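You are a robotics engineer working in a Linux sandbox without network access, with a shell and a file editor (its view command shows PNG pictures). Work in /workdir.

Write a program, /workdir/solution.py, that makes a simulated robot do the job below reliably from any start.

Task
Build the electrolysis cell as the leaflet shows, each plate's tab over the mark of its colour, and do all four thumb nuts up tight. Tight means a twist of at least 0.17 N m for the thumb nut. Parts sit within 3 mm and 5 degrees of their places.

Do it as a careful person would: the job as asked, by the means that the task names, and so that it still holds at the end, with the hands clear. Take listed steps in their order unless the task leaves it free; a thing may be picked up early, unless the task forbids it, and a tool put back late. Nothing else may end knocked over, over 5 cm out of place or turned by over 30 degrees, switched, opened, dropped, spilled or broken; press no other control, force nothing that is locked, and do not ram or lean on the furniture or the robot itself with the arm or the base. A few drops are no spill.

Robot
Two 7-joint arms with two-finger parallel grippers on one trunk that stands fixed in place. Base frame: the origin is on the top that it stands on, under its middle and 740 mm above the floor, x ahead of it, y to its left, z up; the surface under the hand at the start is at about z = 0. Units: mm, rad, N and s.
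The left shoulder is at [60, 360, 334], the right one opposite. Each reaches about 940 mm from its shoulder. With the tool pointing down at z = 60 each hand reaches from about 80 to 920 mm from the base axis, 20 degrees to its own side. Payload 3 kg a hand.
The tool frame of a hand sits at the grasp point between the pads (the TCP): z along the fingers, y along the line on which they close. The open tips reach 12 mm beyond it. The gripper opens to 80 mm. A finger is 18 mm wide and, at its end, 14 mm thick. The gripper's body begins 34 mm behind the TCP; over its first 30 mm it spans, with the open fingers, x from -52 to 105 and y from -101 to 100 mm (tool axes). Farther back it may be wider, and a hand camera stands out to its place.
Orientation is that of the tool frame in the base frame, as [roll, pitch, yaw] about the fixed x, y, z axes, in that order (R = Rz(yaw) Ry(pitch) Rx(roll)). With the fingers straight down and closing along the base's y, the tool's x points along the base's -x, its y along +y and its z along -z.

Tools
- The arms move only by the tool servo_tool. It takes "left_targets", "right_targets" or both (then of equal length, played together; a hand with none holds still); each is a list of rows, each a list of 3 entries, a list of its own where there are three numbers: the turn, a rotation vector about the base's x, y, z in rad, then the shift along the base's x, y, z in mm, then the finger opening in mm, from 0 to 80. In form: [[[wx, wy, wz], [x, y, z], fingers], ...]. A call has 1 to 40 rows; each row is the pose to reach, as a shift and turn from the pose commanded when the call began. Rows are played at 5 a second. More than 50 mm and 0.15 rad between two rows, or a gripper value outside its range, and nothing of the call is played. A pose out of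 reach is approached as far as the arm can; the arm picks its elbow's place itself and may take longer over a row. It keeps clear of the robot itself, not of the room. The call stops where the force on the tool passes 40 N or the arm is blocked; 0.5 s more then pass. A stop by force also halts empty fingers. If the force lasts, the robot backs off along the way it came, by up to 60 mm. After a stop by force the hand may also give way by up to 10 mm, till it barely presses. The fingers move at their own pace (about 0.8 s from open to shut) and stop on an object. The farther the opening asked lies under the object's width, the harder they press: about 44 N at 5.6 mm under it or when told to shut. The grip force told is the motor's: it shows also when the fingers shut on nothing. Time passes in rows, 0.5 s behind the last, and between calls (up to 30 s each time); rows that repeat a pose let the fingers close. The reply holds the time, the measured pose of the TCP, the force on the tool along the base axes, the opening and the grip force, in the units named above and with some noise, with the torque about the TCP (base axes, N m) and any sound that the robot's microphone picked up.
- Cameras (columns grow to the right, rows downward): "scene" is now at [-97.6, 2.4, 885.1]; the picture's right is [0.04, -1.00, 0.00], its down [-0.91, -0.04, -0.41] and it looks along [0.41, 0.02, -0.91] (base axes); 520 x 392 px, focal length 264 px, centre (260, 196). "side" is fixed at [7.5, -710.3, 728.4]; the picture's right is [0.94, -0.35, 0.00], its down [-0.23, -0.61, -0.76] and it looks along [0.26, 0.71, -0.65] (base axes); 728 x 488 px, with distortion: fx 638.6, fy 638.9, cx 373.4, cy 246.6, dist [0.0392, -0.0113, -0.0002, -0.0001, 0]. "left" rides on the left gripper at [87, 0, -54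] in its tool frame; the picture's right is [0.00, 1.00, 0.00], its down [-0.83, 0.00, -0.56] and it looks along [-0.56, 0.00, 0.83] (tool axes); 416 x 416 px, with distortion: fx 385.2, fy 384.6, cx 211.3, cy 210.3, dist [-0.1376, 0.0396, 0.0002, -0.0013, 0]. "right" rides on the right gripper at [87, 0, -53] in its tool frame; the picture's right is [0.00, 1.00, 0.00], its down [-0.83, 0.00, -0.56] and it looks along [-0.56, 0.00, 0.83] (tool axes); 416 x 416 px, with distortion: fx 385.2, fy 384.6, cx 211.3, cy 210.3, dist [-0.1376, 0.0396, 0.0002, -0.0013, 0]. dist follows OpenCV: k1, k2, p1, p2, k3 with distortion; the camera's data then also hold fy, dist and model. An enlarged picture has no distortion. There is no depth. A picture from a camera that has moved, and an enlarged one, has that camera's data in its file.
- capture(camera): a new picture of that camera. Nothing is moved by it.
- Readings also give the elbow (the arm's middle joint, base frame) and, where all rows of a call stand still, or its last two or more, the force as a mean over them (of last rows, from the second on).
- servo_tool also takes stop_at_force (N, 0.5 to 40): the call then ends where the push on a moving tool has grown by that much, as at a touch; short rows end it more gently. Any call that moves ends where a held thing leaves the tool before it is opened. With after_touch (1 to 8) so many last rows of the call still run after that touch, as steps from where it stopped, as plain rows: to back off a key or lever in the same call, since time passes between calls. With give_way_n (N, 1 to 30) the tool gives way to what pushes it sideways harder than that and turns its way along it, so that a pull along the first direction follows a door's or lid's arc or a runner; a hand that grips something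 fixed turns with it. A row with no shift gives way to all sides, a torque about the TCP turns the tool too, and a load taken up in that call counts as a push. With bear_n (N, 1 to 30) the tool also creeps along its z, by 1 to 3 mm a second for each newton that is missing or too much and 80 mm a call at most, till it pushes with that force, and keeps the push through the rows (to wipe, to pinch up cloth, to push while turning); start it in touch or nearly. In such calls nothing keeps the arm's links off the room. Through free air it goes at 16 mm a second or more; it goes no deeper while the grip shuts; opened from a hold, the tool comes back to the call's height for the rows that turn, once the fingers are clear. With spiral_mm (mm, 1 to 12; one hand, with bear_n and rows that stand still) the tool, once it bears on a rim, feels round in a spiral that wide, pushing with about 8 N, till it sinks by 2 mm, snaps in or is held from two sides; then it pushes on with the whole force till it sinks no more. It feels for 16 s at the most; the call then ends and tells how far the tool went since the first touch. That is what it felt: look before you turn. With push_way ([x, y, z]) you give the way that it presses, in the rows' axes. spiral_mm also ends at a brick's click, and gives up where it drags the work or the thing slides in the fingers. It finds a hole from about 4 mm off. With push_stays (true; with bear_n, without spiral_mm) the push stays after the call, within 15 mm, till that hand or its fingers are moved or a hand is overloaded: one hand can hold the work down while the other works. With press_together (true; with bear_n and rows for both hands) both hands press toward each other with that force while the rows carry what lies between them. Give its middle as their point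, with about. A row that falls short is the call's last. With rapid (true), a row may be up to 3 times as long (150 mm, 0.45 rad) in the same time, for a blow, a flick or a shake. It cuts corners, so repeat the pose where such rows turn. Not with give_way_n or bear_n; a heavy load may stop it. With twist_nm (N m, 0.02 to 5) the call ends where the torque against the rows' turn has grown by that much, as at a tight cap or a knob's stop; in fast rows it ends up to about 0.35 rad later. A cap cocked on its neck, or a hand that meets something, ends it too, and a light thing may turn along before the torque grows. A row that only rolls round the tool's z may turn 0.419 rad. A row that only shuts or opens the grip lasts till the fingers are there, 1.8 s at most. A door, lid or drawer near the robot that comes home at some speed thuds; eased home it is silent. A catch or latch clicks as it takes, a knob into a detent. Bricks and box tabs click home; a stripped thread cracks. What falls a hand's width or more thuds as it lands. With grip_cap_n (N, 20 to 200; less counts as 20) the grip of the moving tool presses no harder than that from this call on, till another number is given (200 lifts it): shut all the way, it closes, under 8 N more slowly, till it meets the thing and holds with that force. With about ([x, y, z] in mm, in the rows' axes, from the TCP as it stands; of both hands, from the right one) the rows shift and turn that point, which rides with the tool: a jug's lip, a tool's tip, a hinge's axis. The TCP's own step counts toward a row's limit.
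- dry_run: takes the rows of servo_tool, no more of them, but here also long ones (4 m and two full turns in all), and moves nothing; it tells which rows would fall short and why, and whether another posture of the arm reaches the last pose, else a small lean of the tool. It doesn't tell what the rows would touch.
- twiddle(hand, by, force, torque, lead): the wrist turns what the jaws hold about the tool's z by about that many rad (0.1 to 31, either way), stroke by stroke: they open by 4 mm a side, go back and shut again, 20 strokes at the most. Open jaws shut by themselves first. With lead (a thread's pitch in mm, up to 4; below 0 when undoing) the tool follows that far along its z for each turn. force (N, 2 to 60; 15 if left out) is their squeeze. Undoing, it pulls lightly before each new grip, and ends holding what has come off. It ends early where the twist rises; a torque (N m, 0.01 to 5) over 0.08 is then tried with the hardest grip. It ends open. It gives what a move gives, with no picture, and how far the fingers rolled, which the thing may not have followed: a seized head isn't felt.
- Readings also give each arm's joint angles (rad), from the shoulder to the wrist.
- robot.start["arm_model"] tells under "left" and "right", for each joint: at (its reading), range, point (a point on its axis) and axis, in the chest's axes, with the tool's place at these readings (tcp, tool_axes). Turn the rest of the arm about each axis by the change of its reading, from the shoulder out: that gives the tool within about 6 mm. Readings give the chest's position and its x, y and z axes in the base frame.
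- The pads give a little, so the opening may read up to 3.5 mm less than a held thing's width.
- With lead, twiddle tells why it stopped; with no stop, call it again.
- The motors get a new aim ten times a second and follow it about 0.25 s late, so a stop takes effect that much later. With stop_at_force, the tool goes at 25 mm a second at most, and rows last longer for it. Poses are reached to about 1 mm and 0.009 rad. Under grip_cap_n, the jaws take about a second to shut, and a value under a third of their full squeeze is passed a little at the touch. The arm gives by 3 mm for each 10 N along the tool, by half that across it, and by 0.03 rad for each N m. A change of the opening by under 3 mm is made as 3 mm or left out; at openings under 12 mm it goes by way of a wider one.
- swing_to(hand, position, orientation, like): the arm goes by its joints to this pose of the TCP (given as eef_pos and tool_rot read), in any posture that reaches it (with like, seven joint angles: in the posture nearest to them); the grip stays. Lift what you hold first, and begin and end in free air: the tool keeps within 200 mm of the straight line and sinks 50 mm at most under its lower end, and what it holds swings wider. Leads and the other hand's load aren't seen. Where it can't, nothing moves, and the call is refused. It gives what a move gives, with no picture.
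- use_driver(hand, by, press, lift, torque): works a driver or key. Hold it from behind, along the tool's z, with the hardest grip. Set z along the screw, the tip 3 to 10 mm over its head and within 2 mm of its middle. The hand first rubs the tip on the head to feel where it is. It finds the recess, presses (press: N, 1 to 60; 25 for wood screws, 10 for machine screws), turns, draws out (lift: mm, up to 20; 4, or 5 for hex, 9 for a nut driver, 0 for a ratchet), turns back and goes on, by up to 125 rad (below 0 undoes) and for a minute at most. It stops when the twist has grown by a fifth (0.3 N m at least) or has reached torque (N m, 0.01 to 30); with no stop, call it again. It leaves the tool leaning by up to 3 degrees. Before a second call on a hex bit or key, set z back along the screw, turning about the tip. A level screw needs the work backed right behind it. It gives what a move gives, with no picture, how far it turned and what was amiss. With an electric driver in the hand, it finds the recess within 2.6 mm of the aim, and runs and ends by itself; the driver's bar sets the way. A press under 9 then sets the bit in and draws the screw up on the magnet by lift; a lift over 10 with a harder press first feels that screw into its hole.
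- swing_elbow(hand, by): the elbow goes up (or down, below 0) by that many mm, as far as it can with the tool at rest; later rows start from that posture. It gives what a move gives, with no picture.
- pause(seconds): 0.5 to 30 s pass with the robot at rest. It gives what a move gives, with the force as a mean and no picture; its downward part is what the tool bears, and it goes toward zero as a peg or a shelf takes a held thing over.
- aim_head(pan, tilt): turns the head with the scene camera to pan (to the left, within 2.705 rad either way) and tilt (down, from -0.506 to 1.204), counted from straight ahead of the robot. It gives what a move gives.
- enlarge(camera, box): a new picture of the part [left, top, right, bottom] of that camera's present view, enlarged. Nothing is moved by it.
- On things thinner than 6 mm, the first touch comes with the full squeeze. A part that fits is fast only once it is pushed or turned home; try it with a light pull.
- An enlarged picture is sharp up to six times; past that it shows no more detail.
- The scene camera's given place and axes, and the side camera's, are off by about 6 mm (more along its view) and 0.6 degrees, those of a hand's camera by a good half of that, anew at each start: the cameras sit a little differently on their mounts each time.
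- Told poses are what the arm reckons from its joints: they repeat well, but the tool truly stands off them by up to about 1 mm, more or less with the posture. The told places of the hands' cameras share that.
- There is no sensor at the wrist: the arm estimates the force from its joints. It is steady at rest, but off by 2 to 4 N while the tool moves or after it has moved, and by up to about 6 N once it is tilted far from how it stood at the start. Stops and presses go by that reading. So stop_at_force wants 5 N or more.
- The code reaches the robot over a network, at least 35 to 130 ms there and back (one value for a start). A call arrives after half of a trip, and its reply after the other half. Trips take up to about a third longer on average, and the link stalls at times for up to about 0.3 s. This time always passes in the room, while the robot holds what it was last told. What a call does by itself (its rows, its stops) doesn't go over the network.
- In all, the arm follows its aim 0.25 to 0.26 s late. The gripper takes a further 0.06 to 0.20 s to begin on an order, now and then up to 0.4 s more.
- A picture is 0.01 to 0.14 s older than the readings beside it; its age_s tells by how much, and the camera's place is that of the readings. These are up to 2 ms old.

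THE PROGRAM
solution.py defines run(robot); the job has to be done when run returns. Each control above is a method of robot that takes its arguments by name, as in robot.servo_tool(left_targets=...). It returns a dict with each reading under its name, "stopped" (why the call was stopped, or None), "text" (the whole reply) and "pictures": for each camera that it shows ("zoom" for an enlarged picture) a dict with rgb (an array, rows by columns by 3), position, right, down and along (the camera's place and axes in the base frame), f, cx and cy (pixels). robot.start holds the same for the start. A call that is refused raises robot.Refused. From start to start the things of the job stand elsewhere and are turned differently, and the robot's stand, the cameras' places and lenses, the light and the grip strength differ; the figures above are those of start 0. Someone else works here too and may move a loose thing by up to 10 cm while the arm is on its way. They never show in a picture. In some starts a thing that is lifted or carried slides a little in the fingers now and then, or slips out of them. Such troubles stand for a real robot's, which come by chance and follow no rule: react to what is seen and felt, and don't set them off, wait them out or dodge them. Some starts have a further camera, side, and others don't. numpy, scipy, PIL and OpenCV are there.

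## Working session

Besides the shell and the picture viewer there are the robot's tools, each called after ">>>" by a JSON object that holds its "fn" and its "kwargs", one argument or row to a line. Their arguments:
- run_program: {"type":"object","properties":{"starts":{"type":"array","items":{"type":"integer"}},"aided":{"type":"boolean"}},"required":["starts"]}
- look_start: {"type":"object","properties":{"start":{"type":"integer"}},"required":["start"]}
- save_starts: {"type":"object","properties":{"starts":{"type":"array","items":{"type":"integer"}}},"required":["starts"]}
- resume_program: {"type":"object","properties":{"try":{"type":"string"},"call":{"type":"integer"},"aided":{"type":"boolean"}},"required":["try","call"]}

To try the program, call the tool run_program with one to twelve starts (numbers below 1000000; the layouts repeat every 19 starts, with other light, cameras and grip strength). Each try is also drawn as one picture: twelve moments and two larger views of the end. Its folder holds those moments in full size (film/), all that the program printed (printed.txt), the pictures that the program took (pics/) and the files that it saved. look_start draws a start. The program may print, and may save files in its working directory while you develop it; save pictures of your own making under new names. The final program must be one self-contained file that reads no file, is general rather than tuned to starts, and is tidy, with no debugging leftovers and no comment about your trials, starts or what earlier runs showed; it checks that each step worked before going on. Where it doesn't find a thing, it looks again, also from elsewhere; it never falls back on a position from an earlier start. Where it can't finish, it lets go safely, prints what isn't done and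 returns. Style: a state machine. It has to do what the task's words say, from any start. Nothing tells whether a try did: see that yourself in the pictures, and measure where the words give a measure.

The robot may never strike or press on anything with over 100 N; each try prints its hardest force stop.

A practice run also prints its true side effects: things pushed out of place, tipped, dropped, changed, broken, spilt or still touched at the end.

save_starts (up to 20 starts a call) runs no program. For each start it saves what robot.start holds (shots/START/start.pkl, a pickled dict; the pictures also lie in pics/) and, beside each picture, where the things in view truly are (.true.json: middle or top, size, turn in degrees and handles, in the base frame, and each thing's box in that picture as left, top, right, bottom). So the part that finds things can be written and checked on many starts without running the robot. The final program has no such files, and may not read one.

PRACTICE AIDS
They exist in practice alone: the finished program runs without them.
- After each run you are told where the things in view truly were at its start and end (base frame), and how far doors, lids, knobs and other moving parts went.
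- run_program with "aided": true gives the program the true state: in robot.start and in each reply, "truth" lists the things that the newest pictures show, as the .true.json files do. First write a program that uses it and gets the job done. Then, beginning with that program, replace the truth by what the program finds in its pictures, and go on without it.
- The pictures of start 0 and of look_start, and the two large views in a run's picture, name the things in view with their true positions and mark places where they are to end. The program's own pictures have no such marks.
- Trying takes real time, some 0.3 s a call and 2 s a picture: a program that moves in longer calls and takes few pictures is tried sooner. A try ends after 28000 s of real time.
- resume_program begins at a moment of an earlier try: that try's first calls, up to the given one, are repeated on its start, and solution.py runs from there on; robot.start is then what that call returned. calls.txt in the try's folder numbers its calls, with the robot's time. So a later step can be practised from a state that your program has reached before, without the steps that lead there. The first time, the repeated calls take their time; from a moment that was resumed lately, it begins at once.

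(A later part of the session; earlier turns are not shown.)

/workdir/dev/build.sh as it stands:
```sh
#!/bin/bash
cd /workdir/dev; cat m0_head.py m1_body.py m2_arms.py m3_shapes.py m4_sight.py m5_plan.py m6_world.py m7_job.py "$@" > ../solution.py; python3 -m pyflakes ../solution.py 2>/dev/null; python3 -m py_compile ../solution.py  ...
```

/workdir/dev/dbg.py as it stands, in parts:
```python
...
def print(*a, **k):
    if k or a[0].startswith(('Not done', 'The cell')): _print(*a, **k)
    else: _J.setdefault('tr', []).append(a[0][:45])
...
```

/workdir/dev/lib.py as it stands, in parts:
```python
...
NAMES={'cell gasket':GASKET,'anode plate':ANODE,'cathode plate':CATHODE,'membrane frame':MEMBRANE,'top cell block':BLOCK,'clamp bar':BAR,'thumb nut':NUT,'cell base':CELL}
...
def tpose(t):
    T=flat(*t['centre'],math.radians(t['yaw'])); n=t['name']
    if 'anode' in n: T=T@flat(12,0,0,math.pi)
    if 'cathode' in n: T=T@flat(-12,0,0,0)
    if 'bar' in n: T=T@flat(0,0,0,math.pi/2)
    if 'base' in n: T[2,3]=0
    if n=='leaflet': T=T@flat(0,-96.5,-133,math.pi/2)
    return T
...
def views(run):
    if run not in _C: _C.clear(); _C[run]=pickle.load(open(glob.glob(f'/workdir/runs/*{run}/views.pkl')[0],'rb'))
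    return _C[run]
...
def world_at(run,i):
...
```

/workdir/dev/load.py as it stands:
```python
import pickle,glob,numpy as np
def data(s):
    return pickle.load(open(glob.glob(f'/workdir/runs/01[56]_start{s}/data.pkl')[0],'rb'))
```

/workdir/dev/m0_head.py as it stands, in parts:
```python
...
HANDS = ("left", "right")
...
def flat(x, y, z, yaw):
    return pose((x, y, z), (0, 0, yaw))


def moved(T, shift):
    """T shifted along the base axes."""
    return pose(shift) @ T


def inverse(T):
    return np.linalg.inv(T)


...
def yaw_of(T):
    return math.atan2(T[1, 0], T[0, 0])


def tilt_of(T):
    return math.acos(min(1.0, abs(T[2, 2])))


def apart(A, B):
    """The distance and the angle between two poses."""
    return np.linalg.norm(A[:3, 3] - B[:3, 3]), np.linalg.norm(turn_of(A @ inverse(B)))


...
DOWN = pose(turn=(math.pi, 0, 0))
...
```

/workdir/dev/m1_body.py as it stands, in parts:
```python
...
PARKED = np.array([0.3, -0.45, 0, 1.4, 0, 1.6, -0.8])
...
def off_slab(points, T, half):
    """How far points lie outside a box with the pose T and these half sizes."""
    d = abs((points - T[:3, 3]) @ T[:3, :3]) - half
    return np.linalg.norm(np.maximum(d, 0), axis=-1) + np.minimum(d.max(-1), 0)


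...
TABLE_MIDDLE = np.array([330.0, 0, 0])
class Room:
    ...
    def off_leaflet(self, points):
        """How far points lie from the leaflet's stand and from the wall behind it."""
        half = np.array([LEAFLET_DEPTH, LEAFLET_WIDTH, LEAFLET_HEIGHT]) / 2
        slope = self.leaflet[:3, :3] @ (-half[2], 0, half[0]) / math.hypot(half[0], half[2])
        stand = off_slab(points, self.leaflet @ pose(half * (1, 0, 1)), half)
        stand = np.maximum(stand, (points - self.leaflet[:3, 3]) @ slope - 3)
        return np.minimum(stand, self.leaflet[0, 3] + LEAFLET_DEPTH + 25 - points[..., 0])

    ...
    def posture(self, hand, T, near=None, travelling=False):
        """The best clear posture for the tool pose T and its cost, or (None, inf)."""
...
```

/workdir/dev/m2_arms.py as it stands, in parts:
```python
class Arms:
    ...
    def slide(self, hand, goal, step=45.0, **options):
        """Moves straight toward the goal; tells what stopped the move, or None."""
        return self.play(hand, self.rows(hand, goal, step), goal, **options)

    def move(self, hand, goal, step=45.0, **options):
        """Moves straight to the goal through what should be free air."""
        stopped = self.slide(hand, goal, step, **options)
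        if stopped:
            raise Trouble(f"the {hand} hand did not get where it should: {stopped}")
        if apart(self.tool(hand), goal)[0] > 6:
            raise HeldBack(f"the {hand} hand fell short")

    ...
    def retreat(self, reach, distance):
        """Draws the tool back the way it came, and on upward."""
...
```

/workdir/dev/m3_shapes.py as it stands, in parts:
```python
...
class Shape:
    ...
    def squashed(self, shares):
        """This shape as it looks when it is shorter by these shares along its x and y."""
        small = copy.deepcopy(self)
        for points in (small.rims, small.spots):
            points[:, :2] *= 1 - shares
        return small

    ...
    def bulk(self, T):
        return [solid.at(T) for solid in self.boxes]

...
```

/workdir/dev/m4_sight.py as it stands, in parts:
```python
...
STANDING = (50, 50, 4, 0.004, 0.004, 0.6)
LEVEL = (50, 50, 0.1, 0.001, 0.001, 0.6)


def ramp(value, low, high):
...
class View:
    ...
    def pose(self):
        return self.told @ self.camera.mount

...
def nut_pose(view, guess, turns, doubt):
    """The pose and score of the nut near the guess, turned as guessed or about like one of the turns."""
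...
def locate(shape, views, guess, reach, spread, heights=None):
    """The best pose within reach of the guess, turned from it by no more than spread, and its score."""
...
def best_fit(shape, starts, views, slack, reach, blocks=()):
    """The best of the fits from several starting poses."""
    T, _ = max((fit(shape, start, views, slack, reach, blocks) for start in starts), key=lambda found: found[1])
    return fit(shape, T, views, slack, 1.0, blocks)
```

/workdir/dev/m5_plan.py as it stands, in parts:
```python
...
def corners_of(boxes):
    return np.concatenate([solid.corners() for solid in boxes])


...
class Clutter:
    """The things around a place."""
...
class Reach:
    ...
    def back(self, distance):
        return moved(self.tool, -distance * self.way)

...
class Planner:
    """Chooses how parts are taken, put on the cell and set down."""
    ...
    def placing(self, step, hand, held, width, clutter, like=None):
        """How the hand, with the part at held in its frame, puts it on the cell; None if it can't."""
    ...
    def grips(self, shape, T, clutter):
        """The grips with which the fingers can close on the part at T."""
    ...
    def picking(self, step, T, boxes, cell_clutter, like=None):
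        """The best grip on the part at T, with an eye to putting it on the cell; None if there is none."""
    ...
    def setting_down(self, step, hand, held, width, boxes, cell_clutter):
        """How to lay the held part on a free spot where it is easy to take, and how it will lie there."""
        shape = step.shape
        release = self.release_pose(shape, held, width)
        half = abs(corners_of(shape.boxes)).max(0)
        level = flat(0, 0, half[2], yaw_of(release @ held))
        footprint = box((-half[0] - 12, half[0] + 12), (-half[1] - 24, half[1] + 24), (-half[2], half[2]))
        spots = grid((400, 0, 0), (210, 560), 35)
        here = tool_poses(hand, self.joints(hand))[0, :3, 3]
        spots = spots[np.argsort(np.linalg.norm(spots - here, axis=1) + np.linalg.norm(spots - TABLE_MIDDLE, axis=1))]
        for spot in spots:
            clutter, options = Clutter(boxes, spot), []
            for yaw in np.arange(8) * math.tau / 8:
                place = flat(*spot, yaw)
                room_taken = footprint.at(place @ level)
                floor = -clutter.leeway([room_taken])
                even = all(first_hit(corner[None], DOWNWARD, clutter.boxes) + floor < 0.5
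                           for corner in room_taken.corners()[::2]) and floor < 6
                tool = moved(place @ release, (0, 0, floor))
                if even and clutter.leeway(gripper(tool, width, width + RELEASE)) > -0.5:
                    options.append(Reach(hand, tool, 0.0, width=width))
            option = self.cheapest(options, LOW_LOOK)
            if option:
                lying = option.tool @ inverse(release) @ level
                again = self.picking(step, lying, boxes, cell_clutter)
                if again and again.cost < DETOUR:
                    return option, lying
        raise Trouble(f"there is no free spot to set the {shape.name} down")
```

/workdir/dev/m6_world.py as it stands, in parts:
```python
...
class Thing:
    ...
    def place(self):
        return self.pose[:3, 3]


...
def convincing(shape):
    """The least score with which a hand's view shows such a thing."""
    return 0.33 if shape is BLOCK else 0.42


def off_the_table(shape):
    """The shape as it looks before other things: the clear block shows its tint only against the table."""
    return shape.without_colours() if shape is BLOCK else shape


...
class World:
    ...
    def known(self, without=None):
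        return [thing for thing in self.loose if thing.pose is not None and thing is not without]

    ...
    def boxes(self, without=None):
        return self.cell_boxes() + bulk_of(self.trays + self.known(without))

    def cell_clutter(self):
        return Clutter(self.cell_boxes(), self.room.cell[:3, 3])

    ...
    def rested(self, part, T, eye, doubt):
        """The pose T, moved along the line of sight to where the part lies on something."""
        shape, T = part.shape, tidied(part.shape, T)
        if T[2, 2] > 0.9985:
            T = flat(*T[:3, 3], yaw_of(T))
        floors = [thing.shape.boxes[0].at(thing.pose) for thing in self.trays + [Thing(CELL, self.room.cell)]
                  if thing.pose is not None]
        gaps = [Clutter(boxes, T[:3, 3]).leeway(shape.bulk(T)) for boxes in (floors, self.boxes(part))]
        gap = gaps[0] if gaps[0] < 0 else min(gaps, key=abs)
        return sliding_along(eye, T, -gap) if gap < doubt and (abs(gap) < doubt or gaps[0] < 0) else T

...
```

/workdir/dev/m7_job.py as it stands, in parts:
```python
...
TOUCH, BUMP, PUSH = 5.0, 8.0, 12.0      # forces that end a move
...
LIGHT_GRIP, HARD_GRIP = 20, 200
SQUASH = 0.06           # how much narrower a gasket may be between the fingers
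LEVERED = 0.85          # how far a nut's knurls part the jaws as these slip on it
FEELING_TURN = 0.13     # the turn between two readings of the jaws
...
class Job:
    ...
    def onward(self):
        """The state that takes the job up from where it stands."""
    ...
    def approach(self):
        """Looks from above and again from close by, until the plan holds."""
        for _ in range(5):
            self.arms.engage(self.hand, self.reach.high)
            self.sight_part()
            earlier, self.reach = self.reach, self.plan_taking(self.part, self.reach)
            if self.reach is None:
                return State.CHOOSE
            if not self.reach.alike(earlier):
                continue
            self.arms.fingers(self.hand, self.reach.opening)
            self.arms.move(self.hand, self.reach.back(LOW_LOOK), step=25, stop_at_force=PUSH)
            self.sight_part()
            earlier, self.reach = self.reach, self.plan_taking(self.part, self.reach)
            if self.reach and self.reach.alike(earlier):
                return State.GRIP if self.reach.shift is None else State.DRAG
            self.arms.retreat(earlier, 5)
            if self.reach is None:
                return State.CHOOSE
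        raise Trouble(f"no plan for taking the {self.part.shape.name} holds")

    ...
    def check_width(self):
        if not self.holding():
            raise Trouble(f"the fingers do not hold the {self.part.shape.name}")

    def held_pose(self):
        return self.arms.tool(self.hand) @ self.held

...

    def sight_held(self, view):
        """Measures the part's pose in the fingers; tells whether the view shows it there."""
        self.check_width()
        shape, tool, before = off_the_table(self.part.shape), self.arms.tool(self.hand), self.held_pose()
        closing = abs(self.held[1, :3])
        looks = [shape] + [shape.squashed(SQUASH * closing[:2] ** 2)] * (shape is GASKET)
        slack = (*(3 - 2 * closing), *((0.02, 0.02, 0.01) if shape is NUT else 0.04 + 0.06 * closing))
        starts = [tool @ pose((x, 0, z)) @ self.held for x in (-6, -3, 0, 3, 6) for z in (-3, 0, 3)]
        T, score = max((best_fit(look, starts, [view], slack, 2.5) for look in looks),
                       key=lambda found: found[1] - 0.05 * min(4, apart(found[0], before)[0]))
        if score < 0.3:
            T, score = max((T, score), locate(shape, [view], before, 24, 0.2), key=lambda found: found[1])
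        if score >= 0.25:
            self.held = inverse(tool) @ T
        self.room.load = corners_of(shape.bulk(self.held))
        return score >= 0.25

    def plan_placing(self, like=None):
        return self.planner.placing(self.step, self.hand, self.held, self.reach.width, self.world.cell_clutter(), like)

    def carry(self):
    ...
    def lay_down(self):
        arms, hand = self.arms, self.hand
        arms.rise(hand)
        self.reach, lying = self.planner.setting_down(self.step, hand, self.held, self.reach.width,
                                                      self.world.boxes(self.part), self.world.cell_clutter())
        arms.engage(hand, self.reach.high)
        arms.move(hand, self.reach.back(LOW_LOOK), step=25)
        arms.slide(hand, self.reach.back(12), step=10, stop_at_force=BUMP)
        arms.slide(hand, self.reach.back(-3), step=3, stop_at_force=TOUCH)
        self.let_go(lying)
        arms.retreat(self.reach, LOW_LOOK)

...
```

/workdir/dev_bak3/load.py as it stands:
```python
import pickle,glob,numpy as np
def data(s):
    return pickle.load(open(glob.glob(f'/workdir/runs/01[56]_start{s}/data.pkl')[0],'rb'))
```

View /workdir/v/a.png

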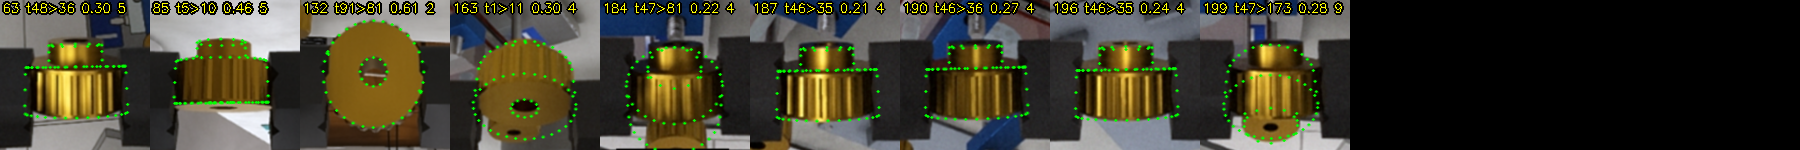

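```bash
cd /workdir/dev; python3 - <<'E'
s=open('m7_job.py').read()
a=s.index("    def sight_held(self, view):"); b=s.index("    def plan_placing(")
s=s[:a]+'''    def sight_held(self, view):
        """Measures the part's pose in the fingers; tells whether the view shows it there."""
        self.check_width()
        shape, tool = self.part.shape, self.arms.tool(self.hand)
        T, score = (held_nut_pose(view, tool, self.held) if shape is NUT else
                    held_pose(off_the_table(shape), view, tool, self.held))
        between_pads = min(off_slab(carry(tool, (0, 0, 6)), b.pose, b.half) for b in shape.bulk(T)) < 8
        seen = between_pads and score >= (0.2 if shape is NUT else 0.25)
        if seen:
            self.held = inverse(tool) @ T
        self.room.load = corners_of(shape.bulk(self.held))
        return seen

'''+s[b:]
s=s.replace('''SQUASH = 0.06           # how much narrower a gasket may be between the fingers
''','')
s=s.replace('''                arms.retreat(earlier, 5)
                self.troubles += 1
                return self.onward()''','''                arms.retreat(earlier, 5)
                self.planner.failed.append(earlier)
                self.troubles += 1
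                return self.onward()''')
s=s.replace("held_nut_pose(view, tool, self.held) if shape is NUT else\n                    held_pose(off","nut_in_fingers(view, tool, self.held) if shape is NUT else\n                    part_in_fingers(off")
open('m7_job.py','w').write(s)
s=open('m4_sight.py').read()
s+='''

def part_in_fingers(shape, view, tool, held):
    """The pose and score of a part that was at held in the tool's frame, and may have slid since."""
    closing = abs(held[1, :3])
    looks = [shape] + [shape.squashed(SQUASH * closing[:2] ** 2)] * (shape is GASKET)
    slack = (*(3 - 2 * closing), *(0.04 + 0.06 * closing))
    starts = [tool @ pose((x, 0, z)) @ held for x in (-6, -3, 0, 3, 6) for z in (-3, 0, 3)]
    near = max((best_fit(look, starts, [view], slack, 2.5) for look in looks),
               key=lambda found: found[1] - 0.05 * min(4, apart(found[0], tool @ held)[0]))
    return near if near[1] >= 0.3 else max(near, locate(shape, [view], tool @ held, 24, 0.2), key=lambda found: found[1])


def nut_in_fingers(view, tool, held):
    """The same for a nut, which may have turned about the line on which the fingers close."""
    upright = moved(tool, -tool[:3, 3]) @ DOWN
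    return nut_pose(view, tool @ held, [upright @ pose(turn=(0, n * math.tau / 60, 0)) for n in range(60)], 2)
'''
s=s.replace("LEVEL = (50, 50, 0.1, 0.001, 0.001, 0.6)\n","LEVEL = (50, 50, 0.1, 0.001, 0.001, 0.6)\nSQUASH = 0.06       # how much narrower a gasket may be between the fingers\n")
open('m4_sight.py','w').write(s)
s=open('m6_world.py').read()
s=s.replace("return 0.33 if shape is BLOCK else 0.42","return 0.34 if shape in (BLOCK, NUT) else 0.42")
open('m6_world.py','w').write(s)
E
sed -i 's/return 0.34 if shape in/return 0.33 if shape in/' m6_world.py
sed -n 596,625p ../runs/027_start21/log.txt | cut -c1-200; echo ...; sed -n 715,800p ../runs/027_start21/log.txt | grep -v "^  #" | cut -c1-200;  echo ...; sed -n 1105,1275p ../runs/027_start21/log.txt | grep -v "^  #" | cut -c1-200
```

```text
  #381 525.8 servo r  [ 449.7 -395.   124.8] y-95 t0 w 23.2 g 23.0 F [-0.4, 0.8, 0.4] Mz -0.05  
CARRY thumb nut 8
  look 66 r
    best_fit thumb nut (449.7 -394.8 117.8 y-95 t1) 0.58  err[-0.3  0.2 -0.2] tt0
  #384 529.1 swing r  [ 430.  -118.3  153.9] y-23 t1 w 0.0 g 18.2 F [-0.7, 4.5, 2.0] Mz -0.02 stopped (right hand): the held thing left the tool; the commanded pose ['heard: thud']
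TROUBLE carry the part slipped out of the fingers
RECOVER thumb nut 8
  #385 530.3 servo r  [ 429.7 -119.6  153.2] y-23 t1 w 31.9 g 0.0 F [0.1, 0.8, 1.7] Mz -0.06  
CHOOSE thumb nut 8
   plan right (291.6 52.1 86.4 y31 t180) c0.3 w24.0 o0   part None held None cpu0
SEARCH thumb nut 8
  #386 532.2 servo r  [ 439.9 -137.4  170.1] y-61 t0 w 31.9 g 0.1 F [-1.0, 1.9, 0.9] Mz 0.0  
  look 67 r
    search thumb nut (447.0 -59.9 10.7 y15 t80) 0.56  err[-1.   1.1  2.7] tt0
    search thumb nut (307.6 39.9 3.6 y-150 t34) 0.15  err[-140.4  100.9   -4.4] tt0
    search thumb nut (371.8 -4.3 14.7 y-113 t9) 0.07  err[-76.2  56.7   6.7] tt0
CHOOSE thumb nut 8
   plan right (449.5 -60.8 15.0 y149 t174) c0.9 w24.0 o34   part (448.9 -60.4 8.1 y149 t6) held None cpu5
APPROACH thumb nut 8
  #389 543.2 swing r  [449.6 -60.1 125.1] y149 t6 w 31.9 g 0.0 F [0.5, -0.6, 1.4] Mz 0.05  
  look 68 r
    locate thumb nut (447.4 -60.8 8.1 y-152 t2) 0.74  err[-0.6  0.2  0.1] tt0
  #392 547.2 servo r  [449.7 -60.2 125.2] y149 t6 w 35.0 g 0.0 F [0.8, -0.6, 1.4] Mz 0.05  
  #393 550.5 servo r {'stop_at_force': 12.0} [446.7 -61.1  60.2] y140 t0 w 35.0 g 0.1 F [0.2, 1.0, 1.0] Mz 0.03  
  look 69 r
    locate thumb nut (447.6 -61.2 7.8 y141 t1) 0.75  err[-0.4 -0.2 -0.2] tt0
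   plan right (447.8 -61.4 14.5 y143 t180) c-0.8 w24.0 o34   part (447.8 -61.4 7.5 y143 t0) held None cpu3
GRIP thumb nut 8
  #396 554.0 servo r  [447.6 -62.1  49.9] y143 t0 w 35.0 g 0.1 F [0.8, 1.1, 2.7] Mz -0.06  
  #397 555.4 servo r {'stop_at_force': 8.0} [447.5 -61.7  30.6] y143 t0 w 35.0 g 0.0 F [0.3, 0.2, 1.6] Mz 0.03  
...
   plan left (279.8 -414.9 15.3 y45 t169) c10.9 w24.0 o34   part (279.0 -415.7 7.5 y90 t0) held None cpu1
APPROACH thumb nut 10
  look 78 l
    locate thumb nut (278.8 -416.2 7.0 y-179 t1) 0.77  err[-0.2 -0.2 -1. ] tt0
  look 79 l
    locate thumb nut (279.0 -415.8 7.7 y131 t1) 0.72  err[-0.   0.2 -0.3] tt0
  look 80 r
    locate thumb nut (278.7 -416.1 7.9 y136 t1) 0.77  err[-0.3 -0.1 -0.1] tt0
  look 81 r
    locate thumb nut (278.7 -416.2 7.9 y86 t1) 0.75  err[-0.3 -0.2 -0.1] tt0
  look 82 l
    locate thumb nut (278.8 -416.2 7.6 y121 t1) 0.78  err[-0.2 -0.2 -0.4] tt0
  look 83 r
    locate thumb nut (278.9 -416.5 8.2 y-155 t1) 0.78  err[-0.1 -0.5  0.2] tt0
  look 84 l
    locate thumb nut (279.0 -416.2 7.4 y-29 t1) 0.79  err[-0.  -0.2 -0.6] tt0
TROUBLE approach no plan for taking the thumb nut holds
RECOVER thumb nut 10
CHOOSE thumb nut 10
   plan right (279.0 -416.1 14.5 y-25 t180) c7.2 w24.0 o34   part (279.0 -416.1 7.5 y50 t0) held None cpu1
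APPROACH thumb nut 10
  look 85 r
    locate thumb nut (278.8 -416.4 8.1 y142 t1) 0.78  err[-0.2 -0.4  0.1] tt0
  look 86 l
    locate thumb nut (278.7 -416.2 7.4 y170 t0) 0.78  err[-0.3 -0.2 -0.6] tt0
  look 87 l
    locate thumb nut (279.0 -416.0 7.6 y-177 t1) 0.73  err[-0.  -0.  -0.4] tt0
   plan left (279.5 -415.3 15.3 y53 t169) c8.6 w24.0 o34   part (278.9 -416.1 7.5 y53 t0) held None cpu4
GRIP thumb nut 10
CARRY thumb nut 10
  look 88 l
    best_fit thumb nut (278.8 -415.6 116.8 y53 t0) 0.46  err[-0.2  0.4 -0.2] tt0
   plan left (279.5 -415.3 15.3 y53 t169) c8.6 w24.0 o34   part (278.9 -416.1 7.5 y53 t0) held (0.8 -0.1 8.5 y0 t168) cpu0
SET_DOWN thumb nut 10
  look 89 l
    locate thumb nut (330.1 -105.2 7.3 y114 t0) 0.78  err[ 0.1  0.8 -0.7] tt0
...
CARRY thumb nut 11
  look 127 l
    best_fit thumb nut (248.6 24.4 125.6 y-24 t2) 0.30  err[-2.4  0.4 -0.4] tt75
    locate thumb nut (246.2 26.2 122.8 y19 t19) 0.45  err[-4.8  2.2 -3.2] tt75
   plan left (242.6 25.1 87.1 y-179 t180) c-1.4 w24.0 o0   part (454.3 -277.7 13.3 y-138 t32) held (-3.0 0.1 6.5 y-44 t160) cpu0
SET_DOWN thumb nut 11
  look 128 l
    locate thumb nut (366.0 -70.7 0.8 y-138 t21) 0.44  err[  6.   -0.7 -10.2] tt90
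    best_fit bar tray (420.2 -250.0 -0.3 y0 t0) 0.48 
CHOOSE thumb nut 11
   plan left (364.2 -70.3 17.7 y-37 t167) c11.6 w24.0 o34   part (363.4 -70.7 9.2 y-49 t21) held None cpu1
APPROACH thumb nut 11
  look 129 l
    locate thumb nut (362.1 -70.0 9.5 y76 t27) 0.50  err[ 2.1 -0.  -1.5] tt90
  look 130 l
    locate thumb nut (365.2 -69.5 10.7 y-89 t90) 0.54  err[ 5.2  0.5 -0.3] tt90
  look 131 l
    locate thumb nut (361.4 -69.5 13.3 y90 t91) 0.72  err[1.4 0.5 2.3] tt90
  look 132 l
    locate thumb nut (363.4 -70.2 11.2 y94 t54) 0.49  err[ 3.4 -0.2  0.2] tt90
   plan left (366.8 -69.4 17.4 y10 t153) c9.6 w24.0 o34   part (362.0 -70.2 10.4 y-170 t54) held None cpu4
GRIP thumb nut 11
CARRY thumb nut 11
  look 133 l
    best_fit thumb nut (356.5 -71.3 117.3 y-170 t55) 0.51  err[-4.5 -0.3 -2.7] tt91
   plan left (366.8 -69.4 17.4 y10 t153) c9.6 w24.0 o34   part (362.0 -70.2 10.4 y-170 t54) held (-4.8 -0.0 13.4 y-180 t152) cpu0
SET_DOWN thumb nut 11
  look 134 l
    locate thumb nut (365.3 -67.1 11.2 y-177 t49) 0.75  err[-0.7 -0.1  1.2] tt48
CHOOSE thumb nut 11
   plan left (367.2 -66.4 20.5 y99 t164) c13.2 w24.0 o34   part (365.3 -67.4 10.0 y-89 t49) held None cpu1
APPROACH thumb nut 11
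  look 135 l
    locate thumb nut (365.4 -67.2 10.6 y-97 t49) 0.78  err[-0.6 -0.2  0.6] tt48
  look 136 l
    locate thumb nut (365.7 -67.0 10.7 y-167 t49) 0.77  err[-0.3 -0.   0.7] tt48
   plan left (367.6 -66.5 20.5 y100 t164) c11.5 w24.0 o34   part (365.6 -67.5 9.9 y-88 t49) held None cpu2
GRIP thumb nut 11
CARRY thumb nut 11
  look 137 l
    best_fit thumb nut (373.3 -64.5 118.9 y-88 t49) 0.58  err[0.3 0.5 0.9] tt48
   plan left (367.6 -66.5 20.5 y100 t164) c11.5 w24.0 o34   part (365.6 -67.5 9.9 y-88 t49) held (-1.6 -0.1 10.4 y-153 t121) cpu0
SET_DOWN thumb nut 11
  look 138 l
    locate thumb nut (365.5 -70.6 7.8 y-89 t8) 0.76  err[ 0.5 -0.6 -0.2] tt0
    best_fit bar tray (420.5 -249.7 -0.3 y0 t0) 0.30 
CHOOSE thumb nut 11
   plan right (365.6 -71.5 16.5 y-63 t168) c11.0 w24.0 o34   part (365.5 -70.6 8.3 y-49 t8) held None cpu4
APPROACH thumb nut 11
  look 139 r
    locate thumb nut (364.8 -70.1 7.8 y-59 t0) 0.76  err[-0.2 -0.1 -0.2] tt0
  look 140 r
    locate thumb nut (364.7 -70.5 8.2 y118 t1) 0.72  err[-0.3 -0.5  0.2] tt0
   plan right (364.8 -70.8 15.3 y-70 t169) c8.6 w24.0 o34   part (364.5 -69.8 7.5 y-55 t0) held None cpu7
GRIP thumb nut 11
CARRY thumb nut 11
  look 141 r
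    best_fit thumb nut (364.7 -70.1 118.1 y-55 t0) 0.27  err[-0.3 -0.1  0.1] tt0
    locate thumb nut (361.7 -64.9 119.1 y52 t95) 0.29  err[-3.3  5.1  1.1] tt0
   plan right (364.8 -70.8 15.3 y-70 t169) c8.6 w24.0 o34   part (364.5 -69.8 7.5 y-55 t0) held (-5.4 1.2 7.4 y-122 t95) cpu0
SET_DOWN thumb nut 11
  look 142 r
    locate thumb nut (398.5 -66.8 10.8 y-126 t11) 0.50  err[-0.5 -1.8  0.8] tt48
CHOOSE thumb nut 11
   plan left (398.3 -65.8 17.4 y-56 t169) c2.2 w24.0 o34   part (398.3 -67.3 8.5 y-86 t11) held None cpu3
APPROACH thumb nut 11
  look 143 l
    locate thumb nut (398.2 -64.4 9.9 y-123 t49) 0.78  err[-0.8  0.6 -0.1] tt48
  look 144 l
    locate thumb nut (398.6 -64.0 11.5 y-28 t49) 0.78  err[-0.4  1.   1.5] tt48
  look 145 l
    locate thumb nut (398.4 -64.4 10.9 y-1 t49) 0.74  err[-0.6  0.6  0.9] tt48
   plan left (398.1 -69.8 16.4 y87 t134) c0.6 w24.0 o34   part (398.4 -64.5 9.9 y87 t49) held None cpu4
GRIP thumb nut 11
CARRY thumb nut 11
  look 146 l
    best_fit thumb nut (397.5 -63.7 120.2 y88 t48) 0.61  err[-0.5  0.3  0.2] tt48
   plan left (245.5 25.0 87.5 y-149 t180) c0.7 w24.0 o0   part (398.4 -64.5 9.9 y87 t49) held (-0.9 -0.0 8.0 y-0 t177) cpu0
ALIGN thumb nut 11
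  look 147 l
```

```bash
cd /workdir/dev; cat > t26.py <<'E'
from lib import *
d,room,W,part,step=world_at('027_start21',140)
print('cell',room.cell[:3,3],math.degrees(yaw_of(room.cell)),'leaflet',room.leaflet[:3,3],[ (t.shape.name,t.place.round()) for t in W.known()+W.trays])
P=Planner(room,lambda hh:PARKED)
for xy in ((364.5,-69.8),(398,-66)):
  T=flat(*xy,7.5,0)
  R=P.picking(step,T,W.boxes(part),W.cell_clutter()); print(R.hand,R.cost,R.tool[:3,3],math.degrees(yaw_of(R.tool)),math.degrees(tilt_of(R.tool)))
  G=[g for g in P.grips(NUT,T,Clutter(W.boxes(part),T[:3,3])) if tilt_of(g.tool)<.05]
  for g in G: print('   yaw %.0f c%.1f'%(math.degrees(yaw_of(g.tool)),g.cost),['%.1f'%room.posture(h,g.tool)[1] for h in HANDS],end=';')
  print()
for h in HANDS:
    r=P.placing(step,h,NUT_HELD,24,W.cell_clutter()); print(h,r and r.cost)
E
python3 t26.py
```

```text
cell [289.23   4.62   0.  ] 31.12011179159953 leaflet [529.1  -34.09   0.  ] [('thumb nut', array([365., -70.,   8.])), ('sheet tray', array([359., 270.,  -0.])), ('bar tray', array([ 420., -250.,   -0.]))]
right 10.530476417111418 [364.78 -70.84  15.29] -75.0 11.459155902616434

left 1.261308504268446 [398.  -66.   14.5] 105.00000000000001 0.0
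   yaw 0 c0.1 ['0.0', '0.0'];   yaw -165 c0.1 ['0.0', '0.0'];   yaw 15 c0.1 ['0.0', '0.0'];   yaw -75 c0.1 ['0.1', '0.0'];   yaw 105 c0.1 ['0.0', '0.1'];   yaw -60 c0.1 ['0.0', '0.0'];   yaw -45 c0.1 ['0.0', '0.0'];   yaw -30 c0.1 ['0.0', '0.0'];   yaw -15 c0.1 ['0.0', '0.0'];
left 0.6504145379895974
right 0.6889832235306329
```

```bash
cd /workdir/dev; python3 - <<'E'
s=open('m6_world.py').read()
s=s.replace('''            T = flat(*T[:3, 3], yaw_of(T))
        floors''','''            T = flat(*T[:3, 3], yaw_of(T) if shape.turns else 0)
        floors''')
open('m6_world.py','w').write(s)
s=open('m5_plan.py').read()
s=s.replace('''        spots = spots[np.argsort(np.linalg.norm(spots - here, axis=1) + np.linalg.norm(spots - TABLE_MIDDLE, axis=1))]
        for spot in spots:
''','''        costs = 6 * np.maximum(0, 100 - self.room.off_leaflet(spots))
        for place, near in [(self.room.cell, 180)] + [(failed.tool, 70) for failed in self.failed]:
            costs += 6 * np.maximum(0, near - np.linalg.norm((spots - place[:3, 3])[:, :2], axis=1))
        costs += np.linalg.norm(spots - here, axis=1) + np.linalg.norm(spots - TABLE_MIDDLE, axis=1)
        for spot in spots[np.argsort(costs)]:
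''')
open('m5_plan.py','w').write(s)
s=open('m7_job.py').read()
s=s.replace('''        arms.slide(hand, self.reach.back(12), step=10, stop_at_force=BUMP)
''','''        arms.move(hand, self.reach.back(12), step=10, stop_at_force=BUMP)
''')
open('m7_job.py','w').write(s)
E
cat > an14.py <<'E'
from lib import *
for f in sorted(glob.glob('/workdir/runs/02[3-9]*/views.pkl')+glob.glob('/workdir/runs/03*/views.pkl')+glob.glob('/workdir/runs/020*/views.pkl')+glob.glob('/workdir/runs/016*/views.pkl')):
    run=f.split('/')[3]; V=views(run); first={}; out=[]
    for i,d in enumerate(V):
        for t in d.get('truth') or []:
            if t['name'] in('cell base','leaflet'):
                p=first.setdefault(t['name'],t)
                if math.dist(p['centre'],t['centre'])>6: out.append((i,t['name'],d['state'],p['centre'],t['centre'],p['yaw'],t['yaw'])); first[t['name']]=t
        if d['state']=='approach' and d['part'] and d['part'][1] is not None and d.get('truth'):
            c=[math.dist(tpose(t)[:2,3],d['part'][1][:2,3]) for t in d['truth'] if getattr(NAMES.get(t['name']),'name',0)==d['part'][0]]
            if not c or min(c)>22: out.append((i,d['part'][0],round(min(c,default=-1))))
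    if out: print(run,out[:6])
E
python3 an14.py
```

```text
023_start3 [(17, 'anode plate', 24), (113, 'cell base', 'tighten', [180.0, -79.0, 40.0], [178.0, -72.0, 40.0], 1.0, 1.0)]
023_start4 [(123, 'thumb nut', 81), (182, 'cell base', 'tighten', [301.0, 121.0, 40.0], [296.0, 117.0, 40.0], 138.0, 135.0)]
023_start6 [(61, 'thumb nut', 53), (81, 'cell base', 'check', [366.0, -7.0, 40.0], [362.0, -12.0, 40.0], 6.0, 9.0)]
025_start0 [(55, 'top block', 83)]
025_start15 [(117, 'cell base', 'tighten', [317.0, -36.0, 40.0], [313.0, -31.0, 40.0], -170.0, -178.0)]
025_start17 [(49, 'top block', 75)]
025_start4 [(9, 'gasket', 31)]
027_start20 [(78, 'thumb nut', 48), (92, 'leaflet', 'carry', [630.0, -30.0, 133.0], [372.0, 252.0, 38.0], -89.0, -116.0), (93, 'leaflet', 'carry', [372.0, 252.0, 38.0], [381.0, 276.0, 50.0], -116.0, -124.0), (94, 'leaflet', 'carry', [381.0, 276.0, 50.0], [321.0, 274.0, 62.0], -124.0, -115.0), (95, 'leaflet', 'carry', [321.0, 274.0, 62.0], [324.0, 280.0, 53.0], -115.0, -115.0), (96, 'leaflet', 'carry', [324.0, 280.0, 53.0], [364.0, 299.0, 38.0], -115.0, -109.0)]
027_start22 [(9, 'gasket', 24)]
```

```bash
cd /workdir/dev; cat t9.py; ls ../shots | tr '\n' ' '
```

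```text
from lib import *
import time,json
R=pickle.load(open('t3.pkl','rb')); S6=pickle.load(open('t6.pkl','rb'))
def layout(s):
    D=data(s); truth=D[0]['truth']; room=Room(); things=[]
    for t in truth:
        T=tpose(t); sh=NAMES.get(t['name'])
        if t['name']=='leaflet': room.leaflet=T
        elif sh is CELL: room.cell=T
        else:
            T[2,3]=np.mean(t['foot_top_z'])
            if t['tilt']:
                r=min([r for r in R if r['s']==s and r['name']==sh.name],key=lambda r:apart(r['T'],T)[0]); T=tidied(sh,r['T1'] if r['a1']>r['a'] else r['T']).copy()
            things.append([sh,T])
    C=S6[s,'cell base'][0][0]; d=(room.cell-C)[:3,3]*(1,1,0)
    fixed=[b.grown(3) for b in LEAFLET.bulk(room.leaflet)]+CELL.bulk(room.cell)
    for sh in(SHEET_TRAY,BAR_TRAY):
        T=moved(S6[s,sh.name][0][0],d); T=flat(*T[:2,3],0,yaw_of(T))
        V=[]
        for x in D:
            if x['tag'].startswith('high') and np.linalg.norm((x['tool']-T)[:2,3])<120:
                c=Camera(); c.mount,c.grey=M[s,x['hand']]; V.append(View(c,[x['pic']],fingers_at(x['tool'],80)))
        T2,a=best_fit(sh,[T@flat(x,y,0,0) for x in(-4,0,4) for y in(-4,0,4)],V,LEVEL,3,[b for q,P in things for b in q.bulk(P)]) if V else (T,0)
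        pass
        fixed+=sh.bulk(T2)
    return room,things,fixed
M=pickle.load(open('mounts.pkl','rb'))
if __name__=='__main__':
  for s in [int(a) for a in sys.argv[1:]] or range(1,17):
    print(s,end=''); room,things,fixed=layout(s); P=Planner(room,lambda h:PARKED); placed=[]; line=''
    for step in assembly():
        t0=time.time(); best=None; cc=Clutter(CELL.bulk(room.cell)+placed+fixed[:1],room.cell[:3,3])
        for k,(sh,T) in enumerate(things):
            if sh is not step.shape: continue
            boxes=fixed+placed+[b for j,(q,X) in enumerate(things) if j!=k for b in q.bulk(X)]
            for bx in ([b for b in fixed if b.half[0]>70 and b.half[1]<140],boxes):
                drop=Clutter(bx,T[:3,3]).leeway(sh.bulk(T))
                if (drop<2.5 if bx is not boxes else abs(drop)<3): T=moved(T,(0,0,-drop)); break
            g=P.picking(step,T,boxes,cc)
            c=g.cost if g else 999
            if best is None or c<best[0]: best=(c,k,g,T,boxes)
        c,k,g,T,boxes=best; things.pop(k); placed+=step.shape.bulk(room.cell@step.seats[0])
        if c>4 or g.on_floor or tilt_of(T)>.1 or (g.width<40 and step.shape is GASKET):
          line+=f" {step.shape.name[:4]}{'/%d'%math.degrees(tilt_of(T)) if tilt_of(T)>.1 else ''}:"+(f"{g.hand[0]}{c:.1f}w{g.width:.0f}"+(f"t{math.degrees(tilt_of(g.tool)):.0f}" if tilt_of(g.tool)>.05 else '')+('f' if g.on_floor else '') if g else f'NONE{T[:3,3].round()}')+f"({time.time()-t0:.0f}s)"
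        if not g:
            t0=time.time(); o=P.dragging(step,T,boxes,cc); line+=f' drag {o.tool[:3,3].round()} {o.hand} {o.shift.round()} {time.time()-t0:.0f}s' if o else ' STUCK'
        if g and P.placing(step,g.hand,inverse(g.tool)@T,g.width,cc) is None:
            t0=time.time(); P.joints=lambda h:g.high if h==g.hand else PARKED
            o,L=P.setting_down(step,g.hand,inverse(g.tool)@T,g.width,boxes,cc); P.joints=lambda h:PARKED
            line+=f"->{L[:3,3].round()}t{math.degrees(tilt_of(o.tool)):.0f}({time.time()-t0:.0f}s)"
    print(line,flush=True)
0 1 10 11 12 13 14 15 16 17 18 2 3 4 5 6 7 8 9 
```

```bash
cd /workdir/dev; ls; wc -l m*.py; cat build.sh; cat t9.py
```

```text
an10.py
an11.py
an12.py
an13.py
an14.py
an3.py
an4.py
an5.py
an6.py
an7.py
an8.py
an9.py
build.sh
dbg.py
e1.py
e10.py
e11.py
e12.py
e2.py
e3.py
e4.py
e5.py
e6.py
e7.py
e8.py
e9.py
ends.py
kin0.py
lib.py
load.py
m0_head.py
m1_body.py
m2_arms.py
m3_shapes.py
m4_sight.py
m5_plan.py
m6_world.py
m7_job.py
mk_nuts.py
mont.py
mounts.pkl
nl.py
nutest.py
nuts.pkl
par3.pkl
sm.py
stops.pkl
sv.py
t1.py
t10.py
t11.py
t12.py
t13.py
t14.py
t15.py
t16.py
t17.py
t18.py
t19.py
t2.py
t20.py
t21.py
t22.py
t23.py
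t24.py
t25.py
t26.py
t3.pkl
t3.py
t4.py
t5.py
t6.pkl
t6.py
t7.py
t8.py
t9.py
v0.py
x1.py
x2.py
x3.py
xlib.py
    91 m0_head.py
   282 m1_body.py
   146 m2_arms.py
   309 m3_shapes.py
   374 m4_sight.py
   345 m5_plan.py
   260 m6_world.py
   546 m7_job.py
    27 mk_nuts.py
    14 mont.py
  2394 total
#!/bin/bash
cd /workdir/dev; cat m0_head.py m1_body.py m2_arms.py m3_shapes.py m4_sight.py m5_plan.py m6_world.py m7_job.py "$@" > ../solution.py; python3 -m pyflakes ../solution.py 2>/dev/null; python3 -m py_compile ../solution.py && wc -l ../solution.py
from lib import *
import time,json
R=pickle.load(open('t3.pkl','rb')); S6=pickle.load(open('t6.pkl','rb'))
def layout(s):
    D=data(s); truth=D[0]['truth']; room=Room(); things=[]
    for t in truth:
        T=tpose(t); sh=NAMES.get(t['name'])
        if t['name']=='leaflet': room.leaflet=T
        elif sh is CELL: room.cell=T
        else:
            T[2,3]=np.mean(t['foot_top_z'])
            if t['tilt']:
                r=min([r for r in R if r['s']==s and r['name']==sh.name],key=lambda r:apart(r['T'],T)[0]); T=tidied(sh,r['T1'] if r['a1']>r['a'] else r['T']).copy()
            things.append([sh,T])
    C=S6[s,'cell base'][0][0]; d=(room.cell-C)[:3,3]*(1,1,0)
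    fixed=[b.grown(3) for b in LEAFLET.bulk(room.leaflet)]+CELL.bulk(room.cell)
    for sh in(SHEET_TRAY,BAR_TRAY):
        T=moved(S6[s,sh.name][0][0],d); T=flat(*T[:2,3],0,yaw_of(T))
        V=[]
        for x in D:
            if x['tag'].startswith('high') and np.linalg.norm((x['tool']-T)[:2,3])<120:
                c=Camera(); c.mount,c.grey=M[s,x['hand']]; V.append(View(c,[x['pic']],fingers_at(x['tool'],80)))
        T2,a=best_fit(sh,[T@flat(x,y,0,0) for x in(-4,0,4) for y in(-4,0,4)],V,LEVEL,3,[b for q,P in things for b in q.bulk(P)]) if V else (T,0)
        pass
        fixed+=sh.bulk(T2)
    return room,things,fixed
M=pickle.load(open('mounts.pkl','rb'))
if __name__=='__main__':
  for s in [int(a) for a in sys.argv[1:]] or range(1,17):
    print(s,end=''); room,things,fixed=layout(s); P=Planner(room,lambda h:PARKED); placed=[]; line=''
    for step in assembly():
        t0=time.time(); best=None; cc=Clutter(CELL.bulk(room.cell)+placed+fixed[:1],room.cell[:3,3])
        for k,(sh,T) in enumerate(things):
            if sh is not step.shape: continue
            boxes=fixed+placed+[b for j,(q,X) in enumerate(things) if j!=k for b in q.bulk(X)]
            for bx in ([b for b in fixed if b.half[0]>70 and b.half[1]<140],boxes):
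                drop=Clutter(bx,T[:3,3]).leeway(sh.bulk(T))
                if (drop<2.5 if bx is not boxes else abs(drop)<3): T=moved(T,(0,0,-drop)); break
            g=P.picking(step,T,boxes,cc)
            c=g.cost if g else 999
            if best is None or c<best[0]: best=(c,k,g,T,boxes)
        c,k,g,T,boxes=best; things.pop(k); placed+=step.shape.bulk(room.cell@step.seats[0])
        if c>4 or g.on_floor or tilt_of(T)>.1 or (g.width<40 and step.shape is GASKET):
          line+=f" {step.shape.name[:4]}{'/%d'%math.degrees(tilt_of(T)) if tilt_of(T)>.1 else ''}:"+(f"{g.hand[0]}{c:.1f}w{g.width:.0f}"+(f"t{math.degrees(tilt_of(g.tool)):.0f}" if tilt_of(g.tool)>.05 else '')+('f' if g.on_floor else '') if g else f'NONE{T[:3,3].round()}')+f"({time.time()-t0:.0f}s)"
        if not g:
            t0=time.time(); o=P.dragging(step,T,boxes,cc); line+=f' drag {o.tool[:3,3].round()} {o.hand} {o.shift.round()} {time.time()-t0:.0f}s' if o else ' STUCK'
        if g and P.placing(step,g.hand,inverse(g.tool)@T,g.width,cc) is None:
            t0=time.time(); P.joints=lambda h:g.high if h==g.hand else PARKED
            o,L=P.setting_down(step,g.hand,inverse(g.tool)@T,g.width,boxes,cc); P.joints=lambda h:PARKED
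            line+=f"->{L[:3,3].round()}t{math.degrees(tilt_of(o.tool)):.0f}({time.time()-t0:.0f}s)"
    print(line,flush=True)
```

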